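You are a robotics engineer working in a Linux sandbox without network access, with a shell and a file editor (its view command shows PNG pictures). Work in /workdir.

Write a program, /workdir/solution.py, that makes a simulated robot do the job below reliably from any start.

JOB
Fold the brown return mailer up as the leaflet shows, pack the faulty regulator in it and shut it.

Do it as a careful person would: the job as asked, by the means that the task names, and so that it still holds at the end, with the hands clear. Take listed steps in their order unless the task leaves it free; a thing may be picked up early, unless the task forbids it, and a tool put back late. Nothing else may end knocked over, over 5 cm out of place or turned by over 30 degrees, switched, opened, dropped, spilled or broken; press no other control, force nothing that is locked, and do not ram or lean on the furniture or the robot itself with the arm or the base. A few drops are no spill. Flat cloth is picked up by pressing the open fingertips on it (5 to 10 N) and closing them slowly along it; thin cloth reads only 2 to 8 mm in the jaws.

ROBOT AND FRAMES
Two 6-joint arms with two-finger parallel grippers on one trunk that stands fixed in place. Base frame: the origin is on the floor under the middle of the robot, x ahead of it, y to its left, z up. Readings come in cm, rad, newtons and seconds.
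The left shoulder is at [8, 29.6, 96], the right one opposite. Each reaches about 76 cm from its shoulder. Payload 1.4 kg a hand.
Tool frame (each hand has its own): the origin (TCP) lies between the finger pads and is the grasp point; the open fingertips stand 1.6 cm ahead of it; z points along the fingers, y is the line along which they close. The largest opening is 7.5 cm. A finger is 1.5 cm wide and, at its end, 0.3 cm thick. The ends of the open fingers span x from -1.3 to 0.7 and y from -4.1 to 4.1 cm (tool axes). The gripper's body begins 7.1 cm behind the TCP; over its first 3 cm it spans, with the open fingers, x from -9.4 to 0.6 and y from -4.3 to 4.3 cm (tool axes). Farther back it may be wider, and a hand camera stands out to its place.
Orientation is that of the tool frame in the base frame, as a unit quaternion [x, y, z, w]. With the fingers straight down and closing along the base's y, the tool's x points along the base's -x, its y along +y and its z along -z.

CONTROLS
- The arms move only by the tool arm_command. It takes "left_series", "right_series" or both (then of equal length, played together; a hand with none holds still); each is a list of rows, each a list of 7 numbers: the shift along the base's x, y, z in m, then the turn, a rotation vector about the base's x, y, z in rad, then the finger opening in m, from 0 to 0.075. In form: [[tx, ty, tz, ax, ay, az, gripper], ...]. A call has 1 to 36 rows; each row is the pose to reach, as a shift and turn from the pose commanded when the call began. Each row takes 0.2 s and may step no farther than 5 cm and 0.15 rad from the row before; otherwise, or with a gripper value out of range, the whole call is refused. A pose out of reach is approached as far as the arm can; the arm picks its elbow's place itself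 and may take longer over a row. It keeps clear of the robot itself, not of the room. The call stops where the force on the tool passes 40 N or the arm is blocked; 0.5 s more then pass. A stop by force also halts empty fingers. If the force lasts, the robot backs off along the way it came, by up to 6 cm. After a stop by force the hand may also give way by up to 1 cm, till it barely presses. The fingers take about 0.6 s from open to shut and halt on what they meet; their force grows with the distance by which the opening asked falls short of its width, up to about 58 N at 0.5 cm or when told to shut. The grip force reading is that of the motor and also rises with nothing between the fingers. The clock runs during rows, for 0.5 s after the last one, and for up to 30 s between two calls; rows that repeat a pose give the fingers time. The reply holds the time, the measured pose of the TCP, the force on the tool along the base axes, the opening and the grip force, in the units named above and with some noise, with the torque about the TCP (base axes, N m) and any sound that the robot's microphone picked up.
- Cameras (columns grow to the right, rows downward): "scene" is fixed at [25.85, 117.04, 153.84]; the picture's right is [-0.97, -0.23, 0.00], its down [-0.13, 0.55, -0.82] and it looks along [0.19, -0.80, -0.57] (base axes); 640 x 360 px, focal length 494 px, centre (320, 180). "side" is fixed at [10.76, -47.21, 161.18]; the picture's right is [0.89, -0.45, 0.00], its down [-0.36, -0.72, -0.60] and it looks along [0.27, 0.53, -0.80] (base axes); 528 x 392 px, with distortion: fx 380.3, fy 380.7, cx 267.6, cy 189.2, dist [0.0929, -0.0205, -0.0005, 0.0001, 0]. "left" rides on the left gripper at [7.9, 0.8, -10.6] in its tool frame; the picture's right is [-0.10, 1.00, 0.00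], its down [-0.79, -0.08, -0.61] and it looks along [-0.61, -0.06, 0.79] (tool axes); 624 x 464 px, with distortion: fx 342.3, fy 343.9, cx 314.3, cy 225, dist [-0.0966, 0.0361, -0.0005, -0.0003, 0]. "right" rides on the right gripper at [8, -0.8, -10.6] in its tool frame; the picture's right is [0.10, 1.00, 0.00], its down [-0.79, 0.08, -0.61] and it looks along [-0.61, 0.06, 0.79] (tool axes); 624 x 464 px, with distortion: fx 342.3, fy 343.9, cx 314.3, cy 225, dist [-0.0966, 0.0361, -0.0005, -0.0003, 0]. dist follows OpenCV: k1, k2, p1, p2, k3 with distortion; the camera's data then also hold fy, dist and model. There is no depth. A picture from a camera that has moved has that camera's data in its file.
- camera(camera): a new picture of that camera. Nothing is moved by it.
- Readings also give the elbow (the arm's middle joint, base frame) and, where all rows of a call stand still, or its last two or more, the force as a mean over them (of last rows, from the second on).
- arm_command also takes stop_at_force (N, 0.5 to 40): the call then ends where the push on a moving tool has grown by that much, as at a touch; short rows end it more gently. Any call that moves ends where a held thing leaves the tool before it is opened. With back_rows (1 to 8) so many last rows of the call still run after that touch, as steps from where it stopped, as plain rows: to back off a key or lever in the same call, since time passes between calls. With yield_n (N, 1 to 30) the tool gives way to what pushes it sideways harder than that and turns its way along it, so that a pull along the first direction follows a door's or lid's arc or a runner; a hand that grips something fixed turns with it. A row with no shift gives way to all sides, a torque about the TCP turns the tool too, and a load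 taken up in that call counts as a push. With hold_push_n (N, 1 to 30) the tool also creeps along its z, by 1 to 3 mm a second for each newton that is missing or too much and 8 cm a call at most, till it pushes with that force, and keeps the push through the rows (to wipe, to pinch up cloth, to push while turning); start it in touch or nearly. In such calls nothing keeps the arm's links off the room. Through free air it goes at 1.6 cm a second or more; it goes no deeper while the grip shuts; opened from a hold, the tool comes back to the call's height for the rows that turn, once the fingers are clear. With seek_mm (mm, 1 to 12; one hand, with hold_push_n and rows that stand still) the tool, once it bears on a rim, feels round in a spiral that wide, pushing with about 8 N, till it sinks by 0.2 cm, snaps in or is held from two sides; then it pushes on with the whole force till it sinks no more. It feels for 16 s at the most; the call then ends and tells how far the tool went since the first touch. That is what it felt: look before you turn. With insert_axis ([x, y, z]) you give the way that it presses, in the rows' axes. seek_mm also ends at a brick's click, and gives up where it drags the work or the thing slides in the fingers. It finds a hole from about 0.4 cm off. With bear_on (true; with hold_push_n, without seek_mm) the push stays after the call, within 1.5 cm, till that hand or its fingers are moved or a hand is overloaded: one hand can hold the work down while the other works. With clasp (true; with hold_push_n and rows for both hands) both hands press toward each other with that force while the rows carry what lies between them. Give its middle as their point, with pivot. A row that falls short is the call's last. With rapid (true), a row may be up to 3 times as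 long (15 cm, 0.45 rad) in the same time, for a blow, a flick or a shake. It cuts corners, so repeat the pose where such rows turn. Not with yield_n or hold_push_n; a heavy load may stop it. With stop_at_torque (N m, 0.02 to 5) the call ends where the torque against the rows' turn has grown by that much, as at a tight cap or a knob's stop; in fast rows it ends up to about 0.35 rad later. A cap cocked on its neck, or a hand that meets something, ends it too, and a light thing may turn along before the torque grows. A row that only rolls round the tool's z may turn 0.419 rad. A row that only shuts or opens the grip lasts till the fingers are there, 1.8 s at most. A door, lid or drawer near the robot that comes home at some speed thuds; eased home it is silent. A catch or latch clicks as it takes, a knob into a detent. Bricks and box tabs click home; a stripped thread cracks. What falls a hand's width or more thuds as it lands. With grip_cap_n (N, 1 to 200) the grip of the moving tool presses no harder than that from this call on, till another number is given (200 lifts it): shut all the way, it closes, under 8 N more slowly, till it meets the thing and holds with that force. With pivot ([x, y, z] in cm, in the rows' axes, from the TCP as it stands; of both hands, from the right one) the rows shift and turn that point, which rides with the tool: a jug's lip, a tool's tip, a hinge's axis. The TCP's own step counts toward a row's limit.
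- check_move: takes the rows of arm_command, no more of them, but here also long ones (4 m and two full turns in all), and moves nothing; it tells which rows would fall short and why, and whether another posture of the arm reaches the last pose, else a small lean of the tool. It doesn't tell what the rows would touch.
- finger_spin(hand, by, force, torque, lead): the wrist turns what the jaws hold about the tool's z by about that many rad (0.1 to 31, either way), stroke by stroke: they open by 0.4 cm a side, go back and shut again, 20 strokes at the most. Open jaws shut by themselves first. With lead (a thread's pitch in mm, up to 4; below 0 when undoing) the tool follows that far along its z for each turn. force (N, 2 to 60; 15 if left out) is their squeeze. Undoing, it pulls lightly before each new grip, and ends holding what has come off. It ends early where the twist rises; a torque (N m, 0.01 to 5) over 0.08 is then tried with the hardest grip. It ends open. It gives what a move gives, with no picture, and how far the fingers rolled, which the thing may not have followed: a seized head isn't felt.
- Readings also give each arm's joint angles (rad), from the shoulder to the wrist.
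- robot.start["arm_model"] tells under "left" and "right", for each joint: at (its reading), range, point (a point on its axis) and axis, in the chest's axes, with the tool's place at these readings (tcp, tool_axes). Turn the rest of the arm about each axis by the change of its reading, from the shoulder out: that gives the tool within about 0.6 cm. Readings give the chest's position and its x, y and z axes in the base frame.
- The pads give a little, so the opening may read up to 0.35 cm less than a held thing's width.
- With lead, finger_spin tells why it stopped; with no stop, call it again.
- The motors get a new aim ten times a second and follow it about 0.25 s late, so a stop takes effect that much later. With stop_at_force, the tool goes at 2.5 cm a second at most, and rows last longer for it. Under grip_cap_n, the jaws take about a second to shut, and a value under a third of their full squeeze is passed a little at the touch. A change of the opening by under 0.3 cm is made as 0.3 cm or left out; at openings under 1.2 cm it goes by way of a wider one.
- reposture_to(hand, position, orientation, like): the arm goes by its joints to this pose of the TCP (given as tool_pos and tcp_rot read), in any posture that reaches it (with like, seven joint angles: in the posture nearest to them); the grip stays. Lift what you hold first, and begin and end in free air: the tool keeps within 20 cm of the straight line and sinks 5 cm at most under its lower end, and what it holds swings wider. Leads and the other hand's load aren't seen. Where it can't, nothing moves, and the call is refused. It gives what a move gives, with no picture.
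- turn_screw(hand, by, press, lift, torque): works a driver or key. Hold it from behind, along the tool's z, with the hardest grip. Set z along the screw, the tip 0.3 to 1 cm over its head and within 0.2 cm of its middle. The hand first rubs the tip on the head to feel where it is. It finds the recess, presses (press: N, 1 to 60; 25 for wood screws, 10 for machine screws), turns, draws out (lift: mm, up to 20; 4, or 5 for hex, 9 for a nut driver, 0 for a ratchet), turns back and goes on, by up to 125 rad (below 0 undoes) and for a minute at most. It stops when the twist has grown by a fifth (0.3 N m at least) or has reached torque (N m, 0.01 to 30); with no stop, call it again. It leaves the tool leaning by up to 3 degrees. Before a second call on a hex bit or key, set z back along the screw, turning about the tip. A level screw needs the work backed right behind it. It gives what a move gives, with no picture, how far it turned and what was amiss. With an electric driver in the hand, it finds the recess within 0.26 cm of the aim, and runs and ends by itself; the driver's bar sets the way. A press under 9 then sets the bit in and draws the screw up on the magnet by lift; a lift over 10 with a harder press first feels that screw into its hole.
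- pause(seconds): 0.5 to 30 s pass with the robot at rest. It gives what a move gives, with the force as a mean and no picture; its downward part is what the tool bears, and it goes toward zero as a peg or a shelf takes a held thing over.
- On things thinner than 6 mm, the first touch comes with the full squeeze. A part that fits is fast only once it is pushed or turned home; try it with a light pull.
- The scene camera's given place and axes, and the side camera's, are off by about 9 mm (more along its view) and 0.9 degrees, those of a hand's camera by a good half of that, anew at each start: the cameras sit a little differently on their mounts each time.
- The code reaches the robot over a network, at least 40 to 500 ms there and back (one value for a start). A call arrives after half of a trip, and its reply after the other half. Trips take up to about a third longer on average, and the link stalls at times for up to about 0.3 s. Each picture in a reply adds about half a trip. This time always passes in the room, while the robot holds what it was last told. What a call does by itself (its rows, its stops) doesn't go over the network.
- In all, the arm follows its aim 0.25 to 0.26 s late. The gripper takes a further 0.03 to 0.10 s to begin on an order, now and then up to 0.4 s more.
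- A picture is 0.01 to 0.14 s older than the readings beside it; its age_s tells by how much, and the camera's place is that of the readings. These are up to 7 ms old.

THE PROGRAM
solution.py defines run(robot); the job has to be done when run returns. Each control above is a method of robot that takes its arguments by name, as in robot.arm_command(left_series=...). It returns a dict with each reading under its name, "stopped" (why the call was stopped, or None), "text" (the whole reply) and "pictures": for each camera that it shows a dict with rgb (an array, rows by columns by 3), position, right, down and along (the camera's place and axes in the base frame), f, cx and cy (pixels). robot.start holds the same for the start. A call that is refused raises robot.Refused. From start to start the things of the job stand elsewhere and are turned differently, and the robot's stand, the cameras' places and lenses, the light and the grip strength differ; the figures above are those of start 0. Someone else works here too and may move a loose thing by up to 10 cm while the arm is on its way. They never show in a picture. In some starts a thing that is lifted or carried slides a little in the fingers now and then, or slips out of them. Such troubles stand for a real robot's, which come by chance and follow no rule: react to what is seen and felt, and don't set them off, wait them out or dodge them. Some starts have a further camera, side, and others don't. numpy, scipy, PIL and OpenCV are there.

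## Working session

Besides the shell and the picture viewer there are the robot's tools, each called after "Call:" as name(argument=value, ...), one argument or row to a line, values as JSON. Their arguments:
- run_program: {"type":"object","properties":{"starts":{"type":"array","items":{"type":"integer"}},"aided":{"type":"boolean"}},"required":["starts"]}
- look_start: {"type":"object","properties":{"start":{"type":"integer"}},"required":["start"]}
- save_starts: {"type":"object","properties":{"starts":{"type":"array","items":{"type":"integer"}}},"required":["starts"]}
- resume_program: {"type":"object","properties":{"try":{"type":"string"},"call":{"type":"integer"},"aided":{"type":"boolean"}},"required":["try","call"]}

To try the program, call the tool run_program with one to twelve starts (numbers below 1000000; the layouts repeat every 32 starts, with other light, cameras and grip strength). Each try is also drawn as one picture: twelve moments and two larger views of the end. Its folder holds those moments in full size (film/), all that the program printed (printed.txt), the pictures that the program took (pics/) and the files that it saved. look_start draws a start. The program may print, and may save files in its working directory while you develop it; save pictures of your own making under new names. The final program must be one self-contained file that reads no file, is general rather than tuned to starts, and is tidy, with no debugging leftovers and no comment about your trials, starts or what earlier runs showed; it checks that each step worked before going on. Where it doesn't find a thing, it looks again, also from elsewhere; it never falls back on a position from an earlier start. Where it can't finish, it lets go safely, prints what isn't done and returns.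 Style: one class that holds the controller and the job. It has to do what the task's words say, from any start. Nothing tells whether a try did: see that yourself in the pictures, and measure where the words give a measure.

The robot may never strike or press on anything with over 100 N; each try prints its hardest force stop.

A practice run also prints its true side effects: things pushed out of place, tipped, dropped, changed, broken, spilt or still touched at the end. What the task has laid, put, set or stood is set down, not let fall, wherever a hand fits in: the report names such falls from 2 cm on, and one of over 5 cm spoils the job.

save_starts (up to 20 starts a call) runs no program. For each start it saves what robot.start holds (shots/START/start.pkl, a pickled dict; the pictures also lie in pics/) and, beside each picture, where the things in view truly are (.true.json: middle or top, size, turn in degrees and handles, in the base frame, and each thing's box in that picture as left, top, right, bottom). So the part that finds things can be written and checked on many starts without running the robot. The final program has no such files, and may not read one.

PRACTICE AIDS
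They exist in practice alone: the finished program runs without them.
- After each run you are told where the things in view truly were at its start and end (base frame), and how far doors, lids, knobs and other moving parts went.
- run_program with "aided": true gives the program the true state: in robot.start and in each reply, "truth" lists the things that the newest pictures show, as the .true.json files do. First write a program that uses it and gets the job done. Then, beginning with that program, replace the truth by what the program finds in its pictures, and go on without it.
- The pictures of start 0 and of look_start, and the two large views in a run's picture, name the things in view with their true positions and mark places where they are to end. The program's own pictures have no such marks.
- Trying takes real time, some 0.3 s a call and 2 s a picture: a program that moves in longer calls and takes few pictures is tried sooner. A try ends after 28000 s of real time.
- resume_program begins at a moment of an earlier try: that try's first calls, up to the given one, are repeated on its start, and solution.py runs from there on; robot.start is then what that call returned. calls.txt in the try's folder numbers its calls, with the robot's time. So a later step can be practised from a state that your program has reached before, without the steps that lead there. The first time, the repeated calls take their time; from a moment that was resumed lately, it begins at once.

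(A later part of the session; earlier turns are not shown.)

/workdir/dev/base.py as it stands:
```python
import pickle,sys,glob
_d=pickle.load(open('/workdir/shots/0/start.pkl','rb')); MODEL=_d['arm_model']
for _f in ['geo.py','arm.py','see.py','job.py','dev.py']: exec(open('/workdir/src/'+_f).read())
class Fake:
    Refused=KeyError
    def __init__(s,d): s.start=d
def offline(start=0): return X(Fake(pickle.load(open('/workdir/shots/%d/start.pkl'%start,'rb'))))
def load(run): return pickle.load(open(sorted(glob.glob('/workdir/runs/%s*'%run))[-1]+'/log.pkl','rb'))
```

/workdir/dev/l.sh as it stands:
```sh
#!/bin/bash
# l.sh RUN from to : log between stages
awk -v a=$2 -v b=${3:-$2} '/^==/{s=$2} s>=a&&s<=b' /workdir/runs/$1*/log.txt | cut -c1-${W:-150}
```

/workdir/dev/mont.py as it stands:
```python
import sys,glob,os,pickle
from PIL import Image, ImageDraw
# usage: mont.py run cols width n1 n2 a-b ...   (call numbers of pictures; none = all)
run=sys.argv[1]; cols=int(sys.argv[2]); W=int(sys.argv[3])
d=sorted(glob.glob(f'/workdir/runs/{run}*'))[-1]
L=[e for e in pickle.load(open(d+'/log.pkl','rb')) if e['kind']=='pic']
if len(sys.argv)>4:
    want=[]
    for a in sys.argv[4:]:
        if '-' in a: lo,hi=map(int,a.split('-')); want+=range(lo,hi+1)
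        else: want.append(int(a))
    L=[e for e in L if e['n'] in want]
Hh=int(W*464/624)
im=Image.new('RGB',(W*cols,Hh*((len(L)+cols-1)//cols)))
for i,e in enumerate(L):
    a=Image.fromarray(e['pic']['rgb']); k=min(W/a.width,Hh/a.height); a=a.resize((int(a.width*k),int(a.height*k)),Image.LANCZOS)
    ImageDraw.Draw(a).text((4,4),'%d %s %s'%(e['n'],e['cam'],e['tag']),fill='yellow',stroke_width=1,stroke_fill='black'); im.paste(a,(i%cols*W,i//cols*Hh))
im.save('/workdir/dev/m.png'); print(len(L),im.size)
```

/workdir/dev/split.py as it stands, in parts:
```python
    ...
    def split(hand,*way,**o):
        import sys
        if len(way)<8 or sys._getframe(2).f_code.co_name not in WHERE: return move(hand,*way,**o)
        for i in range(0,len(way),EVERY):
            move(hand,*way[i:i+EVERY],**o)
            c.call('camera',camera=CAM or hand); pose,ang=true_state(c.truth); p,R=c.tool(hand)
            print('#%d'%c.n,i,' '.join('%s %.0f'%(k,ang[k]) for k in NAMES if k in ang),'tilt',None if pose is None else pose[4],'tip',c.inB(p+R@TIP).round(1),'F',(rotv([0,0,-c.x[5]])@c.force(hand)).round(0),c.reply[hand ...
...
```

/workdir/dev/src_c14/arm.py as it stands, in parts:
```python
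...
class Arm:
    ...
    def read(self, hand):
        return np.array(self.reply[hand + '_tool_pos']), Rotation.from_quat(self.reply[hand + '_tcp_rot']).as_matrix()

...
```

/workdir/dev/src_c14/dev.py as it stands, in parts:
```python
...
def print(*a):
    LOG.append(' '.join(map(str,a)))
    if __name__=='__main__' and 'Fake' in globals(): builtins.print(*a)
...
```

```bash
cd /workdir; bash dev/l.sh 108_start111 2 2 | cut -c1-220 | head -150
```

```text
== 2 laying the blank out 33
  goal [43.   20.    0.14] [40.5  27.   -1.43] edge 33.0
  drag [-0.62 -4.96  0.  ] [46.23 35.81]
#36 l (49.8 33.0 50) err(0.2 0.3 0.8)  |  2147/20 97%151 s2 
#42 l (49.4 31.0 50) err(-0.1 0.6 0.1)  |  1314/7 98%289 s2 f0.58
  drag [-0.97 -1.64 -6.23] [35.21 40.46] [39.34 15.25]
#47 r (49.5 30.7 50) err(0.0 0.3 0.4)  |  761/15 98%388 s10 
#54 l (49.4 30.9 49) err(-0.0 0.6 -0.2)  |  1322/8 98%283 s1 f0.59
  drag [-0.95 -1.63 -6.2 ] [35.17 40.43] [39.2 15.2]
#59 r (49.4 30.7 50) err(0.0 0.4 0.2)  |  772/9 98%389 s3 
#66 l (49.3 30.8 49) err(-0.0 0.6 0.2)  |  1324/17 98%283 s2 f0.59
  drag [-0.94 -1.62 -6.13] [35.16 40.44] [38.99 15.19]
#71 r (49.4 30.6 49) err(0.1 0.4 0.6)  |  752/7 98%391 s2 
#78 l (49.2 30.7 49) err(-0.1 0.5 0.1)  |  1319/11 98%284 s2 f0.59
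  drag [-0.94 -1.6  -6.11] [35.14 40.38] [38.93 15.12]
#83 r (49.3 30.6 49) err(0.0 0.4 0.5)  |  755/8 98%391 s2 
#90 l (49.2 30.6 49) err(-0.1 0.4 0.0)  |  1328/7 98%282 s1 f0.59
  drag [-0.93 -1.59 -6.1 ] [35.11 40.34] [38.87 15.07]
#95 r (49.2 30.6 49) err(-0.1 0.4 0.4)  |  728/12 98%385 s2 
#102 l (49.2 30.6 48) err(-0.0 0.5 -0.0)  |  1325/9 98%284 s1 f0.59
  drag [-0.93 -1.59 -6.07] [35.13 40.38] [38.78 15.1 ]
#107 r (49.3 30.5 49) err(0.1 0.4 0.2)  |  758/8 98%391 s2 
#114 l (49.1 30.5 48) err(0.0 0.5 0.3)  |  1314/13 98%282 s1 f0.58
  drag [-0.92 -1.57 -6.03] [35.13 40.32] [38.67 15.03]
#119 r (49.2 30.4 49) err(0.1 0.4 0.7)  |  749/8 98%393 s1 
#126 l (49.1 30.4 48) err(-0.0 0.4 0.1)  |  1329/9 98%285 s1 f0.59
  drag [-0.91 -1.57 -6.  ] [35.1  40.34] [38.54 15.03]
#131 r (49.1 30.4 48) err(0.0 0.4 0.4)  |  754/9 98%395 s1 
#138 l (49.0 30.3 48) err(0.0 0.4 -0.2)  |  1320/14 98%282 s1 f0.58
  drag [-1.36 -2.32 -8.93] [35.11 40.29] [39.43 16.07]
#143 r (49.1 30.3 48) err(0.1 0.4 0.1)  |  864/10 98%411 s2 
#150 l (49.0 30.2 47) err(0.1 0.4 0.1)  |  1308/8 98%280 s2 f0.59
  drag [-1.34 -2.3  -8.82] [35.14 40.32] [39.24 16.06]
#155 r (49.0 30.1 47) err(0.1 0.3 0.4)  |  868/10 98%412 s2 
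#162 l (48.8 30.0 47) err(0.0 0.4 -0.0)  |  1324/11 98%281 s2 f0.57
  drag [-1.31 -2.25 -8.68] [35.08 40.24] [38.94 15.94]
#167 r (48.9 30.0 47) err(0.1 0.4 0.3)  |  865/9 98%413 s1 
#174 l (48.7 29.8 46) err(-0.0 0.4 0.1)  |  1318/10 98%282 s2 f0.57
  drag [-1.27 -2.2  -8.53] [35.05 40.17] [38.62 15.82]
#179 r (48.7 29.8 46) err(0.0 0.4 0.3)  |  848/10 98%413 s1 
#186 l (48.6 29.5 45) err(-0.0 0.3 -0.2)  |  1328/11 98%282 s2 f0.57
  drag [-1.25 -2.15 -8.37] [35.09 40.1 ] [38.37 15.72]
#191 r (48.7 29.5 45) err(0.1 0.3 0.1)  |  834/14 98%411 s1 
#198 l (48.4 29.4 44) err(0.0 0.4 -0.0)  |  1289/10 98%278 s2 f0.55
  drag [-0.81 -1.41 -5.47] [35.08 40.11] [38.05 15.69]
#203 r (48.5 29.4 45) err(0.1 0.4 0.3)  |  854/11 97%408 s1 
#210 l (48.4 29.3 44) err(-0.0 0.3 0.0)  |  1320/12 98%275 s1 f0.58
  drag [-0.8  -1.4  -5.43] [35.07 40.09] [37.92 15.66]
#215 r (48.5 29.3 44) err(0.1 0.3 0.2)  |  823/11 98%407 s1 
#222 l (48.3 29.2 44) err(-0.0 0.3 0.2)  |  1340/8 98%266 s1 f0.57
Trouble while laying the blank out: the blank does not follow
   at #222 lay_out
#226 l (48.2 29.3 44) err(-0.1 0.4 0.1)  |  961/8 98%279 s1 f0.61
  goal [43.   20.    0.14] [40.5  27.   -1.43] edge 33.0
  drag [-0.78 -1.39 -5.38] [35.03 42.28] [37.68 15.71]
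#231 r (48.4 29.3 44) err(0.1 0.4 0.4)  |  827/12 97%403 s1 
#238 l (48.2 29.0 44) err(-0.1 0.2 -0.2)  |  1332/12 98%266 s2 f0.55
  drag [ -1.57  -2.71 -10.68] [35.1  42.09] [38.72 16.54]
#243 r (48.4 29.1 44) err(0.1 0.3 0.1)  |  943/10 98%404 s2 
#250 l (47.8 28.3 41) err(-0.0 0.2 -0.2)  |  1308/9 99%265 s2 f0.54
  drag [-1.08 -1.88 -7.45] [35.25 41.96] [37.75 16.27]
#255 r (47.9 28.5 41) err(0.1 0.4 -0.0)  |  895/9 98%391 s2 
#262 l (47.7 28.2 40) err(-0.0 0.3 -0.1)  |  1311/8 99%245 s2 f0.55
  drag [-0.93 -1.65 -6.47] [35.3  42.01] [37.47 16.3 ]
#267 r (47.8 28.2 40) err(0.1 0.3 -0.0)  |  904/13 98%389 s1 
#274 l (47.6 28.1 40) err(0.0 0.2 0.3)  |  1302/8 99%247 s2 f0.55
  drag [ -1.85  -3.26 -12.83] [35.14 39.86] [39.47 16.06]
#279 r (47.8 28.2 40) err(0.2 0.3 0.5)  |  963/10 97%394 s2 
#286 l (47.1 26.8 36) err(0.0 0.2 0.2)  |  1299/5 99%241 s2 f0.55
  drag [-1.24 -2.04 -8.33] [35.57 39.44] [38.11 15.39]
#291 r (47.2 27.0 36) err(0.1 0.4 0.2)  |  881/7 95%382 s3 
#298 l (47.0 26.5 35) err(-0.0 0.2 0.1)  |  1289/11 99%245 s2 f0.54
  drag [-1.49 -2.45 -9.99] [35.29 37.3 ] [42.75 13.29]
#303 r (47.1 26.5 35) err(0.1 0.2 0.3)  |  979/12 95%339 s3 
#310 l (46.6 25.5 32) err(0.1 0.0 0.1)  |  1273/8 98%241 s1 f0.53
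  drag [ -2.68  -4.16 -17.7 ] [35.47 36.92] [42.93 13.33]
#315 r (46.6 25.6 32) err(0.1 0.1 0.3)  |  1090/16 94%336 s3 
#322 l (45.5 23.1 23) err(0.1 -0.2 0.3)  |  1251/8 94%264 s3 f0.53
  drag [ -1.75  -2.15 -10.72] [35.56 37.3 ] [40.14 11.51]
#327 r (45.6 23.3 23) err(0.2 0.0 -0.1)  |  894/15 94%371 s4 
#334 l (45.1 22.3 21) err(0.1 -0.3 0.6)  |  1228/7 97%252 s1 f0.53
  drag [ -2.18  -2.38 -13.14] [36.36 35.56] [40.56 11.5 ]
#339 r (45.1 22.6 20) err(0.1 -0.0 0.2)  |  963/14 95%356 s6 
#346 l (44.2 21.1 15) err(0.0 -0.5 0.7)  |  1223/5 98%269 s1 f0.53
```

```bash
cd /workdir; grep -n "def " src/job.py | head -100; bash dev/l.sh 108_start111 2 2 | cut -c1-220 | tail -n +76
```

```text
14:def finger(side, opening):
19:def backed_off(pose, by):
23:def shifted(pose, *by):
27:def change_of(begin, end):
35:    def do_job(self):
62:    def achieve(self, task, work, done=None, **creases):
87:    def fold(self, name, wanted, least, work, *arguments):
92:    def withdraw(self):
103:    def angle(self, name):
106:    def locked(self, side):
109:    def panel(self, name, **angles):
118:    def on_panel(self, name, point, **angles):
122:    def placed(self, poses, stand=None):
129:    def at(self, *point):
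132:    def off(self, stand):
137:    def survey(self):
154:    def find_mailer(self, **creases):
170:    def calibrate(self, views):
183:    def find_regulator(self):
202:    def overview(self, hand, target=(0, 2, 5), **guesses):
208:    def take_stock(self, *names):
221:    def approach(self, hand, make, moving=None, pinch=False, **options):
232:    def park(self, hand):
237:    def lift_off(self, hand, by=7):
242:    def release(self, hand):
254:    def room(self, stands, points):
261:    def first_stand(self):
267:    def second_stand(self):
278:    def lay_out(self, within=2.2):
287:    def next_stroke(self, goal):
303:    def pressing_pose(self, hand, place, height=0.0, force=0.0):
310:    def finger_paths(self, change):
332:    def drag(self, change, force=7):
355:    def peel_tuck(self, hand='left', upto=48):
359:        def pose(roll, opening, height=0.0, push=0 * UP, span=5.7):
373:    def pin_floor(self, hand, place, turn, force=18):
379:    def behind_back_wall(self, a, radius=4.45, lean=55, force=0.0):
384:    def push_back_wall(self, poses, pinned, ending, seconds, **guesses):
402:    def raise_back_wall(self):
404:        def poses():
415:    def fold_back_wall(self):
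417:        def poses():
425:    def front_grip(self, hand, a, pitch, reach=2.0, opening=0.0, press=0.0):
432:    def check_pinch(self, hand):
437:    def carried(self, pose, goal):
444:    def hold_tuck(self, hand):
448:        def poses():
459:    def tipped(self, holder, pivot, axis, angle):
464:    def raise_front_wall(self):
468:        def pose(a, reach=2.3, opening=0.0, press=0.0):
471:        def poses():
495:    def hold_front(self, hand, pitch=25):
503:        def poses():
523:    def fold_ear(self, wall, side):
526:        def pose(a, behind=0.0):
535:        def poses():
551:    def square_back_wall(self, side):
555:        def pose(a, behind=0.0):
559:        def poses():
568:    def lock_side(self, side):
577:    def roll_in(self, side):
582:        def pose(a, bend, opening=0.0, force=3.0, behind=0.0, reach=3.0):
588:        def behind_outer(a, behind=0.0):
592:        def astride(opening, height, force=0.0):
595:        def poses():
638:    def press_ridge(self, side):
649:    def regulator_in_mailer(self):
653:    def packed(self):
656:    def regulator_grips(self, hand):
658:        def grips(turned, skew, twist, pitch):
662:        def rating(choice):
671:    def pack(self, hand='right'):
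712:    def flap_grip(self, side, name, point, pitch, a, out=0.0, opening=0.0):
718:    def fold_tuck(self, side='R', turned=84):
722:        def grip(*where):
725:        def press(a, opening=3.2, force=0.0):
729:        def poses():
747:    def start_wing(self, side, peak=72):
750:        def grip(*where):
753:        def poses():
767:    def fold_wing(self, side):
772:        def pose(a, behind=0.0, slack=0.0, force=0.0):
779:        def poses():
794:    def back_stop(self, side):
802:    def reopen_lid(self, side):
806:        def pose(lid, tuck, ahead=0.0):
810:        def poses():
822:    def shut_lid(self, side='L', x=4.5):
826:        def pose(lid, tuck, slack=0.0, force=0.0):
833:        def on_lid(a, lean, force):
836:        def poses():
  drag [ -2.68  -4.16 -17.7 ] [35.47 36.92] [42.93 13.33]
#315 r (46.6 25.6 32) err(0.1 0.1 0.3)  |  1090/16 94%336 s3 
#322 l (45.5 23.1 23) err(0.1 -0.2 0.3)  |  1251/8 94%264 s3 f0.53
  drag [ -1.75  -2.15 -10.72] [35.56 37.3 ] [40.14 11.51]
#327 r (45.6 23.3 23) err(0.2 0.0 -0.1)  |  894/15 94%371 s4 
#334 l (45.1 22.3 21) err(0.1 -0.3 0.6)  |  1228/7 97%252 s1 f0.53
  drag [ -2.18  -2.38 -13.14] [36.36 35.56] [40.56 11.5 ]
#339 r (45.1 22.6 20) err(0.1 -0.0 0.2)  |  963/14 95%356 s6 
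#346 l (44.2 21.1 15) err(0.0 -0.5 0.7)  |  1223/5 98%269 s1 f0.53
```

```bash
cd /workdir; sed -n 1,354p src/job.py
```

```text
SIDE = {'L': -1, 'R': 1}
WORKER = {'L': 'left', 'R': 'right'}
ATTEMPTS = 4
# Corners of the two shut fingertips.
BLADE = np.array([(-1.5, -0.45, 0.3), (-1.5, 0.45, 0.3), (0.6, -0.45, 0.3), (0.6, 0.45, 0.3), (0.6, 0, 1.6), (-0.8, 0, 1.6)])
OUTLINE = RIM_POINT[~RIM_FOLD][::3, :2]
STAND_SCALE = np.array([1, 1, 15.])
TRAY_HALF, CLEAR_DEPTH = np.array([8, 6.5]), 41
# Swing, pitch, roll and distance of the views that tell how an arm misreads itself.
CALIBRATION_VIEWS = ((0, 10, 0, 36), (35, 15, 15, 26), (-35, 20, -20, 24), (0, 35, 0, 24))
SEARCH_PLACES = ((48, -20), (48, 0), (48, 24), (56, -34), (38, -34), (48, 42), (60, 10))


def finger(side, opening):
    """The end of the pad on this side of the tool."""
    return TIP + (0, side * opening / 2, 0)


def backed_off(pose, by):
    return pose._replace(place=pose.place - by * pose.turn[:, 2], push=np.zeros(3))


def shifted(pose, *by):
    return pose._replace(place=pose.place + by)


def change_of(begin, end):
    """From one stand (x, y, turn) to another, turning the shorter way."""
    return np.r_[end[:2] - begin[:2], rad(wrap(deg(end[2] - begin[2])))]


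class Job:
    # ---- the job

    def do_job(self):
        try:
            self.achieve('finding the blank and the regulator', self.survey)
            self.achieve('laying the blank out', self.lay_out)
            self.achieve('measuring the arms against the blank', lambda: self.calibrate(CALIBRATION_VIEWS))
            self.fold('tuck', 11, 9, self.peel_tuck)
            self.fold('back', 35, 28, self.raise_back_wall)
            self.fold('back', 80, 70, self.fold_back_wall)
            self.fold('front', 48, 42, self.raise_front_wall)
            for side in 'RL':
                for wall in ('front', 'back'):
                    self.fold(wall + 'ear' + side, 80, 65, self.fold_ear, wall, side)
            for side in 'RL':
                self.clicks = 0
                self.achieve('rolling in a side wall', lambda: self.lock_side(side), lambda: self.locked(side),
                             **{'outer' + side: 50, 'top' + side: 50, 'inner' + side: 50})
            self.achieve('packing the regulator', self.pack, self.packed)
            self.fold('tuck', 58, 50, self.fold_tuck)
            for side in 'RL':
                self.fold('wing' + side, 25, 20, self.start_wing, side)
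                self.fold('wing' + side, 83, 78, self.fold_wing, side)
            self.achieve('shutting the lid', self.shut_lid, lambda: self.angle('lid') > 84, lid=55, tuck=60)
            print('The regulator is packed and the mailer is shut.')
        except Hitch as task:
            print(f'Not done: {task}, and all that comes after it.')
        self.withdraw()

    def achieve(self, task, work, done=None, **creases):
        """Work until it is done; after a hitch, get clear and look anew at the mailer and at the creases, which may be left so."""
        upset = False
        print('==', self.stage, task, self.n)  # DEV
        for self.attempt in range(ATTEMPTS):
            try:
                if upset:
                    self.withdraw()
                    self.find_mailer(**creases)
                    if creases:
                        self.take_stock(*creases)
                    upset = False
                self.before = self.x.copy()
                if not (done and done()):
                    work()
                if not done or done():
                    return
                print('   not yet', task, [round(self.angle(name)) for name in creases])  # DEV
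                upset = self.attempt > 0
            except self.troubles as hitch:
                print(f'Trouble while {task}: {hitch}')
                self.trouble()  # DEV
                upset = True
        raise Hitch(task)

    def fold(self, name, wanted, least, work, *arguments):
        """Work a crease until it rests at the wanted angle; with each attempt a smaller one will do."""
        self.achieve(f'folding the crease "{name}"', lambda: work(*arguments),
                     lambda: self.angle(name) >= np.interp(self.attempt, [0, ATTEMPTS - 1], [wanted, least]), **{name: wanted})

    def withdraw(self):
        """Let go of everything and park both hands."""
        for hand in sorted(HANDS, key=lambda hand: hand == self.holder):
            for step in (self.release, self.park):
                try:
                    step(hand)
                except self.troubles as hitch:
                    print(f'Trouble while withdrawing the {hand} hand: {hitch}')

    # ---- the mailer's frame: x along the floor, y toward the lid, z up from the table

    def angle(self, name):
        return deg(self.x[crease(name)])

    def locked(self, side):
        return 'outer' + side in self.fixed

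    def panel(self, name, **angles):
        """Turn and shift from the flat blank to a panel in the mailer's frame, if these creases stood so."""
        x = self.x.copy()
        x[POSE] = 0, 0, CARD / 2, 0, 0, 0
        for panel, angle in angles.items():
            x[crease(panel)] = rad(angle)
        R, t = panel_frames(x)
        return R[PANEL[name]], t[PANEL[name]]

    def on_panel(self, name, point, **angles):
        R, t = self.panel(name, **angles)
        return R @ point + t

    def placed(self, poses, stand=None):
        """Poses from the mailer's frame into the base frame."""
        x, y, yaw = self.x[STAND] if stand is None else stand
        frame = rotv(yaw * UP)
        return [pose._replace(place=vec(x, y, TABLE) + frame @ pose.place, turn=frame @ pose.turn, push=frame @ pose.push)
                for pose in poses]

    def at(self, *point):
        return vec(*self.x[:2], TABLE) + rotv(self.x[5] * UP) @ point

    def off(self, stand):
        return np.linalg.norm(change_of(self.x[STAND], stand) * STAND_SCALE)

    # ---- finding things

    def survey(self):
        pics = [self.develop(camera, pic) for camera, pic in self.reply['pictures'].items()] if self.attempt == 0 else []
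        if pics:
            stand, score = max((self.search(pic, vec(46, 15, 0), 20, 180) for pic in pics), key=lambda found: found[1])
            print('  start', stand * (1, 1, 57.3), score)  # DEV
            self.expect(STAND, stand, (4, 4, rad(8)))
            for pic in pics:
                self.note_table_edge(pic)
        self.find_mailer()
        self.calibrate(CALIBRATION_VIEWS[:3])
        self.find_regulator()
        self.tray = self.regulator
        corners = stood(self.tray, TRAY_HALF * lattice([-1, 1], [-1, 1]))
        self.obstacles['tray'] = vec(*corners.min(0), TABLE), vec(*corners.max(0), TABLE + 1.4)
        self.obstacles['back of the table'] = vec(self.edge + CLEAR_DEPTH + 3, -60, TABLE), vec(150, 60, TABLE + 26)
        self.park('right')

    def find_mailer(self, **creases):
        """Look for the mailer, first where it was and then all over the table; these creases may or may not have been folded."""
        cases = [{name: deg(x[crease(name)]) for name in creases} for x in (self.x, self.before) if creases] + [creases]
        for place in [self.at(0, 4, 0)[:2], *SEARCH_PLACES]:
            for hand in HANDS[::1 if place[1] > 0 else -1]:
                try:
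                    pic = self.look_from_afar(hand, vec(*place, TABLE + 2), 38)
                except Hitch:
                    continue
                found = any(self.update(pic, guesses, *around) for around in ((14, 40), (24, 180)) for guesses in cases)
                self.compare(hand, cases[0])  # DEV
                self.park(hand)
                if found:
                    return
        raise Hitch('the mailer is not to be seen')

    def calibrate(self, views):
        for hand in HANDS:
            for swing, pitch, roll, distance in views:
                try:
                    pic = self.look_from_afar(hand, self.at(0, 3, 0), distance, swing, pitch, roll)
                except Hitch:
                    continue
                self.seat_camera(hand, pic)
                if self.update(pic, {}, 12, 24, touched=False):
                    self.note_table_edge(pic)
                self.compare(hand, {})  # DEV
            self.park(hand)

    def find_regulator(self):
        """Look for the regulator, first where it was and then all over the table, and again from close above."""
        for place in ([] if self.regulator is None else [self.regulator[:2]]) + list(SEARCH_PLACES):
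            hand = 'right' if place[1] < 30 else 'left'
            try:
                pic = self.look_from_afar(hand, vec(*place, TABLE + 2), 36)
                self.note_table_edge(pic)
                found = self.find_label(pic)
                if found is not None:
                    found = self.find_label(self.look_from_afar(hand, vec(*found[:2], LABEL_HEIGHT), 22, pitch=-8))
            except Hitch:
                continue
            if found is not None:
                self.regulator = found
                self.obstacles['regulator'] = vec(*found[:2] - 4, TABLE), vec(*found[:2] + 4, TABLE + 3.8)
                self.compare_regulator()  # DEV
                return
        raise Hitch('the regulator is not to be seen')

    def overview(self, hand, target=(0, 2, 5), **guesses):
        found = self.update(self.look_from_afar(hand, self.at(*target), 32), guesses, 6, 16)
        self.compare(hand, guesses)  # DEV
        if not found:
            raise Hitch('the mailer is not as expected')

    def take_stock(self, *names):
        """Find how these creases stand, whatever has become of them."""
        hand, middle = WORKER.get(names[0][-1], 'left'), CORNERS[PANEL[names[0]]].mean(0) * (1, 1, 0)
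        pic = self.look_from_afar(hand, self.at(*self.on_panel(names[0], middle)), 32)
        self.update(pic, {}, 6, 16)
        guesses = self.likeliest(pic, names)
        found = self.update(pic, guesses, 6, 16)
        self.compare(hand, guesses)  # DEV
        if not found:
            raise Hitch('the mailer is not as expected')

    # ---- common moves

    def approach(self, hand, make, moving=None, pinch=False, **options):
        """Go to the first of the poses and look, again if the mailer has moved; give the commands for the rest."""
        for _ in range(3):
            stand = self.x[STAND]
            self.travel(hand, self.plan(hand, self.placed(make()), moving, pinch)[0], **options)
            self.look(hand)
            if self.off(stand) < 1.5:
                return self.plan(hand, self.placed(make()), moving, pinch)[1:]
            self.loosen(STAND, vec(1.5, 1.5, rad(4)))
        raise Hitch('the mailer keeps moving')

    def park(self, hand):
        place, heading = (vec(30, 48, 96), 30) if hand == 'left' else (vec(30, -42, 97), -15)
        if np.linalg.norm(self.read(hand)[0] - place) > 4:
            self.travel(hand, (place, down(heading, 15), None))

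    def lift_off(self, hand, by=7):
        """Take a pressing hand off the card, opening it so that nothing clings to the fingertips."""
        (p, R), opening = self.read(hand), max(self.opening[hand], 2)
        self.move(hand, (p + 0.3 * UP, R, None), *[(p + 1.6 * UP, R, opening)] * 3, (p + 1.6 * UP - by * R[:, 2], R, opening), step=1.5)

    def release(self, hand):
        """Open the fingers a little and draw them back, if they are at the work."""
        (p, R), width = self.read(hand), self.reply[hand + '_width']
        if self.clearance(hand, self.joints(hand)[None], width)[0] < 2:
            opening = min(max(width + 1.5, 3.2), 7.5)
            self.move(hand, (p, R, None), *[(p, R, opening)] * 3, (p - 8 * R[:, 2], R, opening), step=2, grip_cap_n=200)
        if hand == self.holder:
            self.holder = None
            self.look(hand, front=90 if any(map(self.locked, SIDE)) else 62)

    # ---- where the work is done

    def room(self, stands, points):
        """For each stand, how far these points of the flat blank keep from the tray and from the back of the table."""
        places = stood(stands, points)
        beyond = np.abs((places - self.tray[:2]) @ rotv(self.tray[2] * UP)[:2, :2]) - TRAY_HALF
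        tray = np.linalg.norm(np.maximum(beyond, 0), axis=-1) + np.minimum(beyond.max(-1), 0)
        return np.minimum(tray, self.edge + CLEAR_DEPTH - places[..., 0]).min(-1)

    def first_stand(self):
        """Where the long walls are raised: the lid to the left."""
        y = np.arange(15, 30)
        stands = np.c_[np.full(len(y), max(np.clip(self.edge + 17, 38, 43), self.edge + 10)), y, rad(y - 12)]
        return stands[np.minimum(self.room(stands, OUTLINE), 5).argmax()]

    def second_stand(self):
        """Where the rest is done: the front wall toward the robot, as near the middle as the tray allows."""
        y = np.arange(11, 30)
        x = np.maximum(np.interp(y, [12, 24], [42, 39.5]), self.edge + 7.5)
        stands = np.c_[x, y, rad(-84 - 1.3 * (x - 42))]
        if self.locked('R'):
            room = self.room(stands, OUTLINE[(OUTLINE[:, 1] < 10) & (OUTLINE[:, 0] < 12)])
        else:
            room = self.room(np.linspace(self.first_stand(), stands, 8), OUTLINE[OUTLINE[:, 1] < 6]).min(0)
        return stands[np.minimum(room, 1.5).argmax()]

    def lay_out(self, within=2.2):
        goal = self.first_stand()
        print('  goal', goal, self.second_stand(), 'edge', self.edge)  # DEV
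        for _ in range(16):
            if self.off(goal) < within + self.attempt:
                return
            self.drag(self.next_stroke(goal))
        raise Hitch('the blank does not follow')

    def next_stroke(self, goal):
        """The first leg of the shortest way to the goal that keeps the blank on the table, within reach and clear of things."""
        start = self.x[STAND]
        short = change_of(start, goal)
        changes = np.array([short, short - (0, 0, np.sign(short[2]) * 2 * np.pi)])
        way, share, x, y = lattice([0, 1], np.linspace(0, 1, 5), np.arange(-12, 13, 3), np.arange(-12, 13, 3)).T
        whole = changes[way.astype(int)]
        first = whole * share[:, None] + np.c_[x, y, 0 * x]
        stands = start + np.concatenate([np.linspace(0, first, 8), np.linspace(first, whole, 8)])
        middles = stood(stands, np.array([[0, 4.5]]))[..., 0, :]
        faults = (np.maximum(2 - self.room(stands, OUTLINE), 0) + np.maximum(self.edge + 10 - middles[..., 0], 0)
                  + np.maximum(np.linalg.norm(middles - (8, 0), axis=-1) - 46, 0) * 0.2)
        lengths = np.linalg.norm(np.array([first, whole - first]) * STAND_SCALE, axis=-1)
        cost = 0.98 * lengths[0] + lengths[1] + 8 * (faults.reshape(2, 8, -1).mean(1) * lengths).sum(0) / 10
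        return first[np.where((lengths[0] > 2.5) | (lengths[1] < 0.01), cost, np.inf).argmin()]

    def pressing_pose(self, hand, place, height=0.0, force=0.0):
        """Shut fingers on the flat card, leaning the more the farther it is from the shoulder."""
        out = place - self.arm[hand]['point'][0, :2]
        pitch = np.interp(np.linalg.norm(out), [42, 50, 58], [12, 20, 30])
        return Pose(vec(*place, TABLE + CARD + height), down(deg(np.arctan2(out[1], out[0])), pitch),
                    point=vec(0.6, 0, 1.6), push=-force * UP)

    def finger_paths(self, change):
        """The share of this change that one stroke can make, and the path of each hand's fingertip."""
        stand, spots = self.x[STAND], lattice(np.arange(-20, 21, 1.5), np.arange(-10, 27, 1.5))
        spots = spots[inland(spots) > 1.6]
        for share in (1.4, 1.2, 1, 0.8, 0.65, 0.5, 0.4, 0.3, 0.2, 0.1):
            paths = stood(stand + np.outer(np.linspace(0, share, 10), change), spots)
            slipped = stood(stand + np.outer(np.linspace(0, share, 10), change) / 2, spots)
            slipped = (slipped - stand[:2]) @ rotv(stand[2] * UP)[:2, :2]
            usable = (inland(slipped).min(0) > 1.2) & (paths[..., 0].min(0) > self.edge + 2)
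            reach = [np.linalg.norm(paths - self.arm[hand]['point'][0, :2], axis=-1) for hand in HANDS]
            left, right = (np.flatnonzero(usable & (far.max(0) < 57) & (far.min(0) > 27)) for far in reach)
            apart = np.linalg.norm(spots[left, None] - spots[right], axis=-1)
            abreast = (paths[..., 1][:, left, None] - paths[..., 1][:, None, right]).min(0)
            score = np.minimum(apart, 24) + 0.2 * np.minimum(abreast, 20) - 0.1 * (reach[0].max(0)[left, None] + reach[1].max(0)[right])
            score[(apart < 17) | (abreast < 10)] = -np.inf
            if score.size and np.isfinite(score.max()):
                i, j = np.unravel_index(score.argmax(), score.shape)
                return change * share, {'left': paths[:, left[i]], 'right': paths[:, right[j]]}
        middle = self.at(0, 4.5, 0)[:2]
        change = np.r_[5 * unit((self.edge + 10, 10) - middle), 0]
        return change, {'left' if middle[1] > 0 else 'right': np.linspace(middle, middle + change[:2], 10)}

    def drag(self, change, force=7):
        """One stroke with fingertips pressed on the blank, which follows about two thirds of the way."""
        stand, (change, paths), ways = self.x[STAND], self.finger_paths(change), {}
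        print('  drag', change * (1, 1, 57.3), *(path[0] for path in paths.values()))  # DEV
        self.withdraw()
        for hand, path in paths.items():
            poses = [self.pressing_pose(hand, path[0], height, push) for height, push in ((5, 0), (0.8, 0), (0, 4), (0, force))]
            poses += [self.pressing_pose(hand, place, 0, force) for place in path[1:]]
            ways[hand] = self.plan(hand, poses + [self.pressing_pose(hand, path[-1], height) for height in (0.8, 5)], 'floor')
        for hand, way in ways.items():
            self.travel(hand, way.pop(0))
        self.look(hand)
        if self.off(stand) > 1.5:
            return
        self.go({hand: way[:-2] for hand, way in ways.items()}, step=1.5)
        self.go({hand: [way[-2], *[(*way[-2][:2], 2)] * 3, (*way[-1][:2], 2)] for hand, way in ways.items()}, step=2)
        self.expect(STAND, stand + 0.67 * change, (2, 2, rad(8)))
        for hand in HANDS:
            self.park(hand)
        self.overview('left', (0, 4, 0))

    # ---- front and back walls
```

```bash
cd /workdir; ls runs/108_start111 | head; sed -n 36,70p runs/108_start111/calls.txt | cut -c1-250
```

```text
calls.txt
film
film.png
log.pkl
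log.txt
pics
printed.txt
solution.py
36 53.9 s camera
37 57.5 s arm_command
38 59.7 s arm_command
39 61.9 s arm_command
40 63.9 s arm_command
41 65.1 s pause
42 65.1 s camera
43 67.4 s arm_command
44 69.3 s arm_command
45 74.2 s arm_command
46 75.3 s pause
47 75.5 s camera
48 79.3 s arm_command
49 81.5 s arm_command
50 83.1 s arm_command
51 88.0 s arm_command
52 90.0 s arm_command
53 91.1 s pause
54 91.2 s camera
55 93.5 s arm_command
56 95.5 s arm_command
57 100.3 s arm_command
58 101.5 s pause
59 101.6 s camera
60 105.4 s arm_command
61 107.9 s arm_command
62 109.5 s arm_command
63 114.4 s arm_command
64 116.3 s arm_command
65 117.5 s pause
66 117.6 s camera
67 119.9 s arm_command
68 121.8 s arm_command
69 126.7 s arm_command
70 127.8 s pause
```

```bash
cd /workdir; cat dev/q.py; python3 dev/q.py 108_start111 left 44 45 48 49 50 | cut -c1-250; python3 dev/q.py 108_start111 right 44 45 48 49 50 | cut -c1-250; python3 dev/mont.py 108_start111 3 500 36 42 47 54 222 346
```

```text
exec(open('/workdir/dev/base.py').read())
d=sorted(glob.glob('/workdir/runs/%s*'%sys.argv[1]))[-1]; h=sys.argv[2]
L=pickle.load(open(d+'/log.pkl','rb'))
for e in L:
    if e['n'] in map(int,sys.argv[3:]):
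        r=e['r']; st=pickle.loads(e['state'])
        builtins.print(e['n'],e['kind'],e['stack'][:3],r['clock'],'pos',r[h+'_tool_pos'],'aim',st['aim'][h][0],'dR',deg(logr(Rotation.from_quat(r[h+'_tcp_rot']).as_matrix()@st['aim'][h][1].T)),'q',deg(r[h+'_joint angles']).round(),'F',r[h+'_contact_force'],'M',r[h+'_moment'],e['kind']=='pic' and e['pic'].get('age_s'))
44 move ['go', 'move', 'travel'] 69.3 pos [35.57, 40.31, 81.09] aim [35.65 40.43 80.85] dR [-0.13 -0.16 -0.16] q [-20.  19.   0. 123.  25.  90.   3.] F [-0.9, 0.0, 2.3] M [0.0, 0.08, -0.08] False
45 move ['go', 'move', 'travel'] 74.2 pos [35.43, 40.27, 80.99] aim [35.65 40.43 80.85] dR [-0.27 -0.07 -0.17] q [-20.  19.   0. 123.  25.  90.   3.] F [0.5, 0.5, 0.8] M [-0.04, 0.02, -0.05] False
48 move ['go', 'drag', 'lay_out'] 79.3 pos [35.46, 40.19, 75.89] aim [35.44 40.15 75.63] dR [ 0.09 -0.11  0.09] q [-19.  27.   0. 126.  15.  90.   3.] F [-3.1, -0.6, 12.2] M [-0.04, -0.02, 0.02] False
49 move ['go', 'drag', 'lay_out'] 81.5 pos [35.9, 40.21, 80.7] aim [35.8  40.28 80.85] dR [ 0.07  0.12 -0.01] q [-19.  20.   0. 122.  25.  90.   3.] F [2.9, 1.2, -2.9] M [-0.02, -0.08, -0.06] False
50 move ['go', 'move', 'travel'] 83.1 pos [29.94, 48.08, 96.01] aim [30. 48. 96.] dR [-0.09 -0.14  0.27] q [-37.   2.   0. 107.  57.  88.  -7.] F [-0.6, -0.2, -2.4] M [0.05, -0.06, 0.07] False
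44 move ['go', 'move', 'travel'] 69.3 pos [29.98, -41.95, 97.08] aim [ 30. -42.  97.] dR [-0.09 -0.05 -0.19] q [-27.  -5.   0. 111.  59.  87. -11.] F [1.2, 0.5, -0.5] M [-0.06, 0.0, -0.04] False
45 move ['go', 'move', 'travel'] 74.2 pos [39.42, 14.45, 81.11] aim [39.39 14.59 81.18] dR [ 0.05  0.14 -0.01] q [53. 57.  0. 61. 35. 90.  1.] F [-5.2, -7.9, 0.5] M [0.03, 0.04, 0.07] False
48 move ['go', 'drag', 'lay_out'] 79.3 pos [37.87, 14.28, 76.01] aim [36.25 13.37 75.29] dR [ 2.28 -3.96 -0.47] q [55. 59.  0. 69. 26. 92.  1.] F [5.6, 4.2, 3.4] M [0.02, -0.12, -0.02] False
49 move ['go', 'drag', 'lay_out'] 81.5 pos [36.99, 14.06, 80.84] aim [36.83 14.19 81.19] dR [-0.33 -0.25  0.14] q [55. 54.  0. 65. 36. 91.  1.] F [0.0, 0.2, -3.1] M [0.04, -0.06, 0.0] False
50 move ['go', 'move', 'travel'] 83.1 pos [37.03, 14.1, 80.9] aim [36.83 14.19 81.19] dR [-0.16 -0.28  0.05] q [55. 55.  0. 65. 36. 91.  1.] F [-0.4, -1.1, -1.7] M [0.02, -0.02, 0.03] False
6 (1500, 742)
```

View /workdir/dev/m.png

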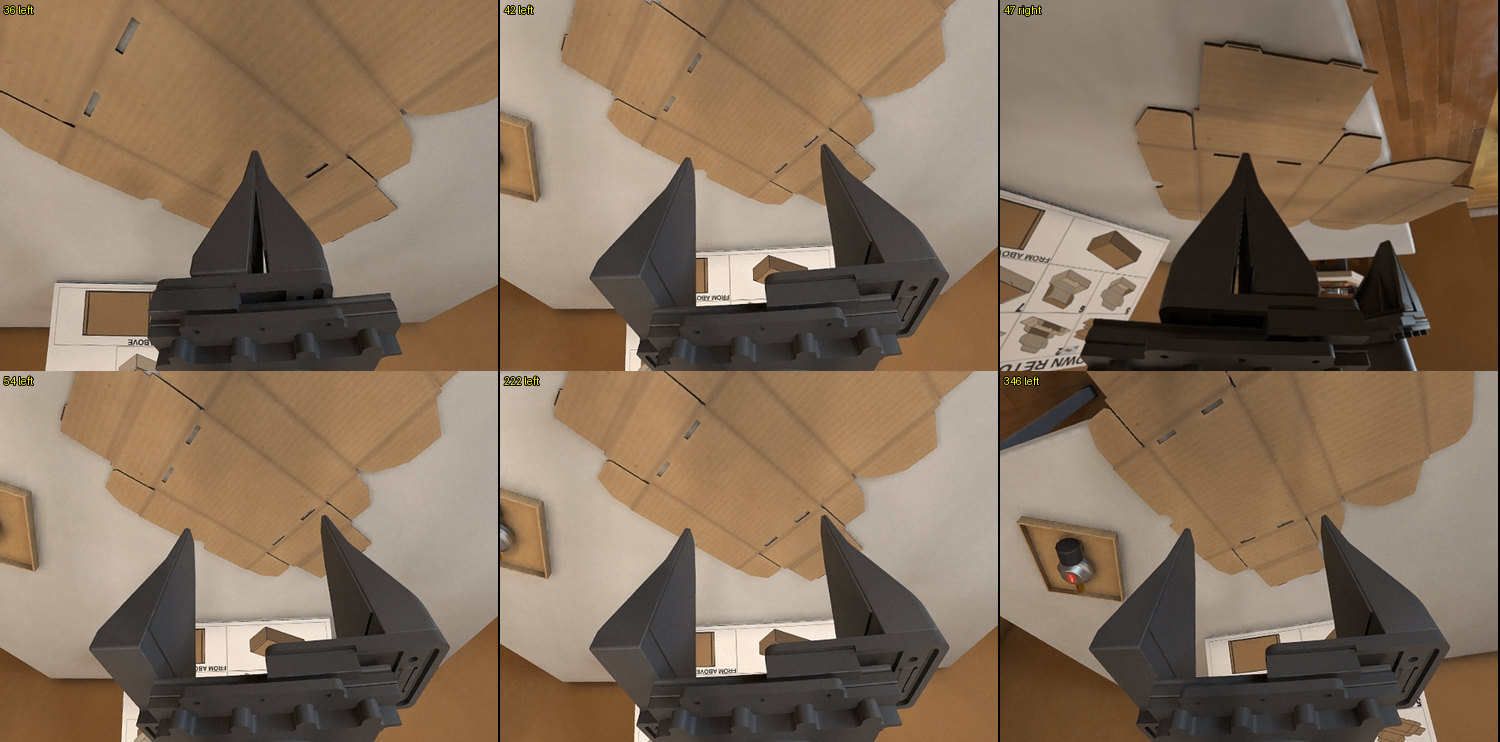

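```bash
cd /workdir; cat dev/dryall.py; cat dev/base.py | head -70; cat src/dev.py
```

```text
"""offline dry run of the whole job with ideal physics: reach, clearance, strokes"""
exec(open('/workdir/dev/base.py').read())
import json,io,contextlib,time,os
class Refused(Exception): pass
Fake.Refused=Refused
class Dry(X):
    adrift=property(lambda s:set(),lambda s,v:None)
    def note(s,*a,**k): pass
    def restate(s): pass
    def wait(s,t): pass
    def check_pinch(s,h): pass
    def insist(s,*a): pass
    def picture(s,h): return None
    def find_label(s,p): return s.regulator
    def calibrate(s,v): pass
    def look(s,h,**g):
        for k,v in g.items(): s.x[crease(k)]=rad(v)
    def overview(s,h,target=(0,2,5),**g):
        s.look(h,**g); s.look_from_afar(h,s.at(*target),32)
    def take_stock(s,*n): s.look_from_afar(WORKER.get(n[0][-1],"left"),s.at(*s.on_panel(n[0],CORNERS[PANEL[n[0]]].mean(0)*(1,1,0))),32)
    def find_mailer(s,*g,**k): 
        if s.tray is None: s.err=np.abs(change_of(s.x[STAND],s.true)*(1,1,57.3)); s.x[STAND]=s.true
    def find_regulator(s):
        if s.regulator is None: s.regulator=s.reg
        s.look_from_afar('right',vec(*s.regulator[:2],77),22,pitch=-8)
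        s.obstacles['regulator']=vec(*s.regulator[:2]-4,TABLE),vec(*s.regulator[:2]+4,TABLE+3.8)
    def drag(s,c,**k):
        X.drag(s,c); s.strokes+=1; s.minroom=min(s.minroom,s.room(s.x[STAND],OUTLINE))
    def go(s,ways,**k):
        for h,w in ways.items():
            rows=s.rows(h,w,3,.13); p,R,g=rows[-1]; s.aim[h]=p,R; s.opening[h]=g
            q=s.inverse(h,p,R)[0]+s.x[OFFSET[h]]
            s.reply=dict(s.reply); s.reply[h+'_tool_pos']=p; s.reply[h+'_tcp_rot']=Rotation.from_matrix(R).as_quat(); s.reply[h+'_joint angles']=np.insert(q,2,0); s.reply[h+'_width']=5.08 if g==0 and sys._getframe(2).f_code.co_name=='pack' else g
            s.clicks=2
    def plan(s,h,poses,moving=None,*a,**k):
        f=sys._getframe(1); f=f.f_back if f.f_code.co_name=='approach' else f
        try: return X.plan(s,h,poses,moving,*a,**k)
        finally:
            key=f.f_code.co_name+str(f.f_locals.get('name',f.f_locals.get('side','')))+h[0]
            s.worst[key]=s.planned
def dry(n):
    c=Dry(Fake(pickle.load(open('/workdir/shots/%d/start.pkl'%n,'rb'))))
    T={t['name']:t for f in glob.glob('/workdir/shots/%d/**/*.true.json'%n,recursive=True) for t in (lambda d:d if isinstance(d,list) else d['things'])(json.load(open(f)))}
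    m,r=T['brown return mailer'],T['faulty regulator']
    c.true=vec(*m['centre'][:2],rad(m['yaw'])); c.reg=vec(*r['centre'][:2],rad(r['yaw'])); c.strokes=0; c.minroom=99; c.worst={}
    return c
if __name__=='__main__':
  for n in map(int,sys.argv[1:]):
    c=dry(n); out=io.StringIO(); t=time.time()
    with contextlib.redirect_stdout(out): c.do_job()
    out.write('\n'.join(LOG)); LOG.clear(); L=out.getvalue().split('\n'); open('/workdir/dev/dry%d.txt'%n,'w').write(out.getvalue())
    print(n,'err',c.err.round(),'e%.0f'%c.edge,'A',c.first_stand()[:2],'B',c.second_stand()*(1,1,57.3),'str',c.strokes,'room %.1f'%c.minroom,'%.0fs'%(time.time()-t),[l for l in L if l.startswith('Not done')],
          ' '.join('%s:%.0f/%.2f/%.1f'%(k,*v) for k,v in c.worst.items() if v[0]>17 or v[1]<.05 or v[2]<-1 or 'roll' in k))
import pickle,sys,glob
_d=pickle.load(open('/workdir/shots/0/start.pkl','rb')); MODEL=_d['arm_model']
for _f in ['geo.py','arm.py','see.py','job.py','dev.py']: exec(open('/workdir/src/'+_f).read())
class Fake:
    Refused=KeyError
    def __init__(s,d): s.start=d
def offline(start=0): return X(Fake(pickle.load(open('/workdir/shots/%d/start.pkl'%start,'rb'))))
def load(run): return pickle.load(open(sorted(glob.glob('/workdir/runs/%s*'%run))[-1]+'/log.pkl','rb'))
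import pickle,builtins
LOG=[]
def print(*a):
    LOG.append(' '.join(map(str,a)))
    if __name__=='__main__' and 'Fake' in globals(): builtins.print(*a)
np.set_printoptions(precision=2, suppress=True, linewidth=170)
TRUE={'front wall':'front','back wall':'back','lid':'lid','tuck flap':'tuck'}
for _w,_s in (('left','L'),('right','R')):
    TRUE.update({_w+' outer wall':'outer'+_s,_w+' wall top':'top'+_s,_w+' inner wall':'inner'+_s,_w+' lid wing':'wing'+_s,_w+' front ear':'frontear'+_s,_w+' back ear':'backear'+_s})
def true_state(truth):
    ang={TRUE[t['name'][20:]]:t['now'] for t in truth or [] if 'now' in t and t['name'][20:] in TRUE}
    m=[t for t in truth or [] if t['name']=='brown return mailer']; pose=None
    if m:
        pose=np.r_[m[0]['centre'],m[0]['yaw'],m[0]['tilt']]
        if m[0]['tilt']==0:
            ys=[]
            for t in truth:
                k=TRUE.get(t['name'][20:])
                if k in('outerL','outerR','front','back') or (k in('topL','topR','innerL','innerR','lid','tuck')):
                    a=AXIS[PANEL[k]]; ys.append(wrap(deg(np.arctan2(t['axis'][1],t['axis'][0])-np.arctan2(a[1],a[0]))-pose[3]))
            if ys: pose[3]+=np.clip(np.median(ys),-.5,.5)
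    return pose,ang
class Dev:
    n=0; stage=0; last={}; truth=None; seen=(0,0,0,0); found=None; surprise=0; PEEK=True
    def start_dev(self):
        self.log=[]
        if 'RESUME' in globals():
            self.__dict__.update(pickle.loads(RESUME)); self.stage_count=0; self.truth=[]; self.stage=globals().get('STAGE',self.stage)
    def state(self): return pickle.dumps({k:v for k,v in self.__dict__.items() if k not in('log','robot','reply','arm','truth','troubles')})
    def note(self,control,args):
        self.n+=1; r=self.reply; kw={}
        if control=='camera':
            self.truth=r.get('truth'); kw=dict(cam=args['camera'],tag='',pic=r['pictures'][args['camera']],truth=self.truth)
        else:
            extra=[l for l in r['text'].split('\n') if not l.startswith(('left_','right_','clock','chest')) and 'joints allow' not in l and 'stops so far' not in l]
            if extra: print('  #%d'%self.n,[l[:110] for l in extra])
        import sys; f=sys._getframe(); st=[]
        while f: st.append(f.f_code.co_name); f=f.f_back
        self.log.append(dict(kind='pic' if kw else 'move',n=self.n,state=self.state(),stack=st[2:8],r={k:v for k,v in r.items() if k not in('pictures','arm_model')},**kw))
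    def restate(self):
        if self.log: self.log[-1]['state']=self.state()
    def save(self):
        pickle.dump(self.log,open('log.pkl','wb')); open('log.txt','w').write('\n'.join(LOG)+'\n'); builtins.print(self.stage,self.n,LOG[-1][:150])
    def changes(self,ang):
        ch={k:ang[k] for k in PANEL if k in ang and abs(ang[k]-self.last.get(k,0))>2.5}; self.last=dict(self.last,**ch)
        return ' '.join('%s %.0f'%kv for kv in ch.items())
    def peek(self,cam):
        if not self.PEEK or self.truth is None: return
        self.call('camera',camera=cam); pose,ang=true_state(self.truth); self.log[-1]['tag']='peek'
        print('#%d peek'%self.n,cam[0],'' if pose is None or not pose[4] else 'tilt %d'%pose[4],self.changes(ang),'F',rotv([0,0,-self.x[5]])@self.force(cam),'w',self.reply[cam+'_width']); self.restate()
    def tilt_peek(self):
        if self.truth is None: return
        self.call('camera',camera='scene'); pose,ang=true_state(self.truth); self.log[-1]['tag']='peek'
        print('   tipped',None if pose is None else pose[4],{TRUE[t['name'][20:]]:t['centre'][2] for t in self.truth if 'now' in t and 'inner' in t['name']}); self.restate()
    def trouble(self):
        import traceback,sys
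        print('   at #%d'%self.n,'>'.join(f.name for f in traceback.extract_tb(sys.exc_info()[2])[1:]))
    def compare(self,cam,guesses):
        pose,ang=true_state(self.truth); s=''
        if pose is not None:
            s='err(%.1f %.1f %.1f)%s '%(self.x[0]-pose[0],self.x[1]-pose[1],wrap(deg(self.x[5])-pose[3]),' t%d'%pose[4] if pose[4] else '')
        s+=self.changes(ang)+' | '+' '.join('%s%s=%.0f'%(k,'' if abs(self.angle(k)-ang.get(k,self.angle(k)))<6 else '!(%.0f)'%ang[k],self.angle(k)) for k in list(PANEL)[1:] if k in guesses or abs(self.angle(k)-ang.get(k,self.angle(k)))>6)
        print('#%d'%self.n,cam[0],'(%.1f %.1f %.0f)'%(*self.x[:2],deg(self.x[5])),s,'%d/%d %d%%%d s%.0f'%(*(self.seen+(0,0))[:4],self.surprise),'' if self.found is None else 'f%.2f'%self.found[1]); self.found=None; self.restate()
    def compare_regulator(self):
        t=[t for t in self.truth or [] if 'faulty' in t['name'] and 'centre' in t]
        print('#%d reg'%self.n,self.regulator*(1,1,57.3),np.array(self.label),t and (t[0]['centre'],t[0]['yaw'],t[0]['tilt'])); self.restate()
    def inB(self,p): return rotv([0,0,-self.x[5]])@(p-np.r_[self.x[:2],TABLE])
    def achieve(self,task,work,done=None,**creases):
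        self.stage_count=getattr(self,'stage_count',0)+1
        if self.stage_count<self.stage: return
        if self.stage_count>globals().get('LAST',99): raise SystemExit
        self.stage=self.stage_count
        Job.achieve(self,task,work,done,**creases)
class X(Dev,Job,Arm,See):
    def __init__(self,robot):
        self.start_arms(robot); self.start_estimate(); self.start_dev()
```

```bash
cd /workdir; cat > dev/drags.py <<'E'
import re,glob,sys,numpy as np
rows=[]
for d in sorted(glob.glob('/workdir/runs/*_start*')):
    if int(d.split('/')[-1][:3])<int(sys.argv[1]): continue
    try: T=open(d+'/log.txt').read().split('\n')
    except: continue
    last=None; pend=None; n=0
    for l in T:
        m=re.match(r'#\d+ \w \(([-\d. ]+)\)',l)
        if m:
            cur=np.array(m.group(1).split(),float)[:3]
            if pend is not None:
                pend[2]+=1
                if pend[2]==2:
                    ch,st=pend[0],pend[1]; got=cur-st; got[2]=(got[2]+180)%360-180
                    rows.append((d[-12:],ch,got,pend[3])); pend=None
            last=cur
        if l.startswith('  drag'):
            v=[np.array(s.split(),float) for s in re.findall(r'\[([^\]]+)\]',l)]
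            pend=[v[0],last,0,len(v)-1]; n+=1
    print(d[-12:].split('/')[-1],n,end='; ')
print()
S=np.array([1,1,15/57.3])
L=np.array([np.linalg.norm(r[1]*S) for r in rows]); G=np.array([(r[2]*S)@(r[1]*S)/np.linalg.norm(r[1]*S) for r in rows]); k=np.array([r[3] for r in rows])
for kk in (1,2):
  for a,b in ((0,3),(3,4),(4,5),(5,7),(7,10),(10,14),(14,20),(20,60)):
    s=(L>=a)&(L<b)&(k==kk)
    if s.any(): print(kk,a,b,s.sum(),'L %.1f got %.1f min %.1f max %.1f'%(L[s].mean(),G[s].mean(),G[s].min(),G[s].max()))
E
python3 dev/drags.py 99
```

```text
099_start66 0; 099_start67 0; 099_start68 0; 099_start69 0; 099_start70 0; 099_start71 0; 099_start72 0; 099_start73 0; 099_start74 0; 099_start75 0; 099_start76 0; 099_start77 0; 100_start78 5; 101_start79 15; 101_start80 5; 101_start81 4; 101_start82 4; 101_start83 4; 101_start84 3; 102_start85 1; 102_start86 5; 102_start87 4; 102_start88 1; 102_start89 4; 102_start90 4; 103_start89 4; 103_start91 4; 103_start92 4; 103_start93 4; 103_start94 5; 103_start95 5; 104_start100 1; 104_start101 1; 104_start96 1; 104_start97 6; 104_start98 5; 104_start99 5; 105_start93 0; 106_start102 4; 106_start103 2; 106_start104 2; 106_start105 2; 106_start106 3; 106_start107 5; 107_start102 0; 108_start108 4; 108_start109 1; 108_start110 5; 108_start111 26; 108_start112 7; 108_start134 3; 
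1 4 5 3 L 5.0 got 2.2 min 1.9 max 2.6
1 5 7 3 L 5.0 got 2.4 min 2.2 max 2.6
2 0 3 16 L 2.4 got 0.1 min 0.1 max 0.3
2 3 4 25 L 3.6 got 1.0 min 0.2 max 2.2
2 4 5 16 L 4.4 got 2.1 min 0.5 max 2.8
2 5 7 25 L 6.0 got 3.3 min 1.3 max 4.7
2 7 10 23 L 8.4 got 4.6 min 3.1 max 7.1
2 10 14 20 L 11.9 got 6.5 min 4.3 max 9.0
2 14 20 22 L 17.0 got 10.0 min 5.2 max 12.8
2 20 60 15 L 25.7 got 15.3 min 10.6 max 20.2
```

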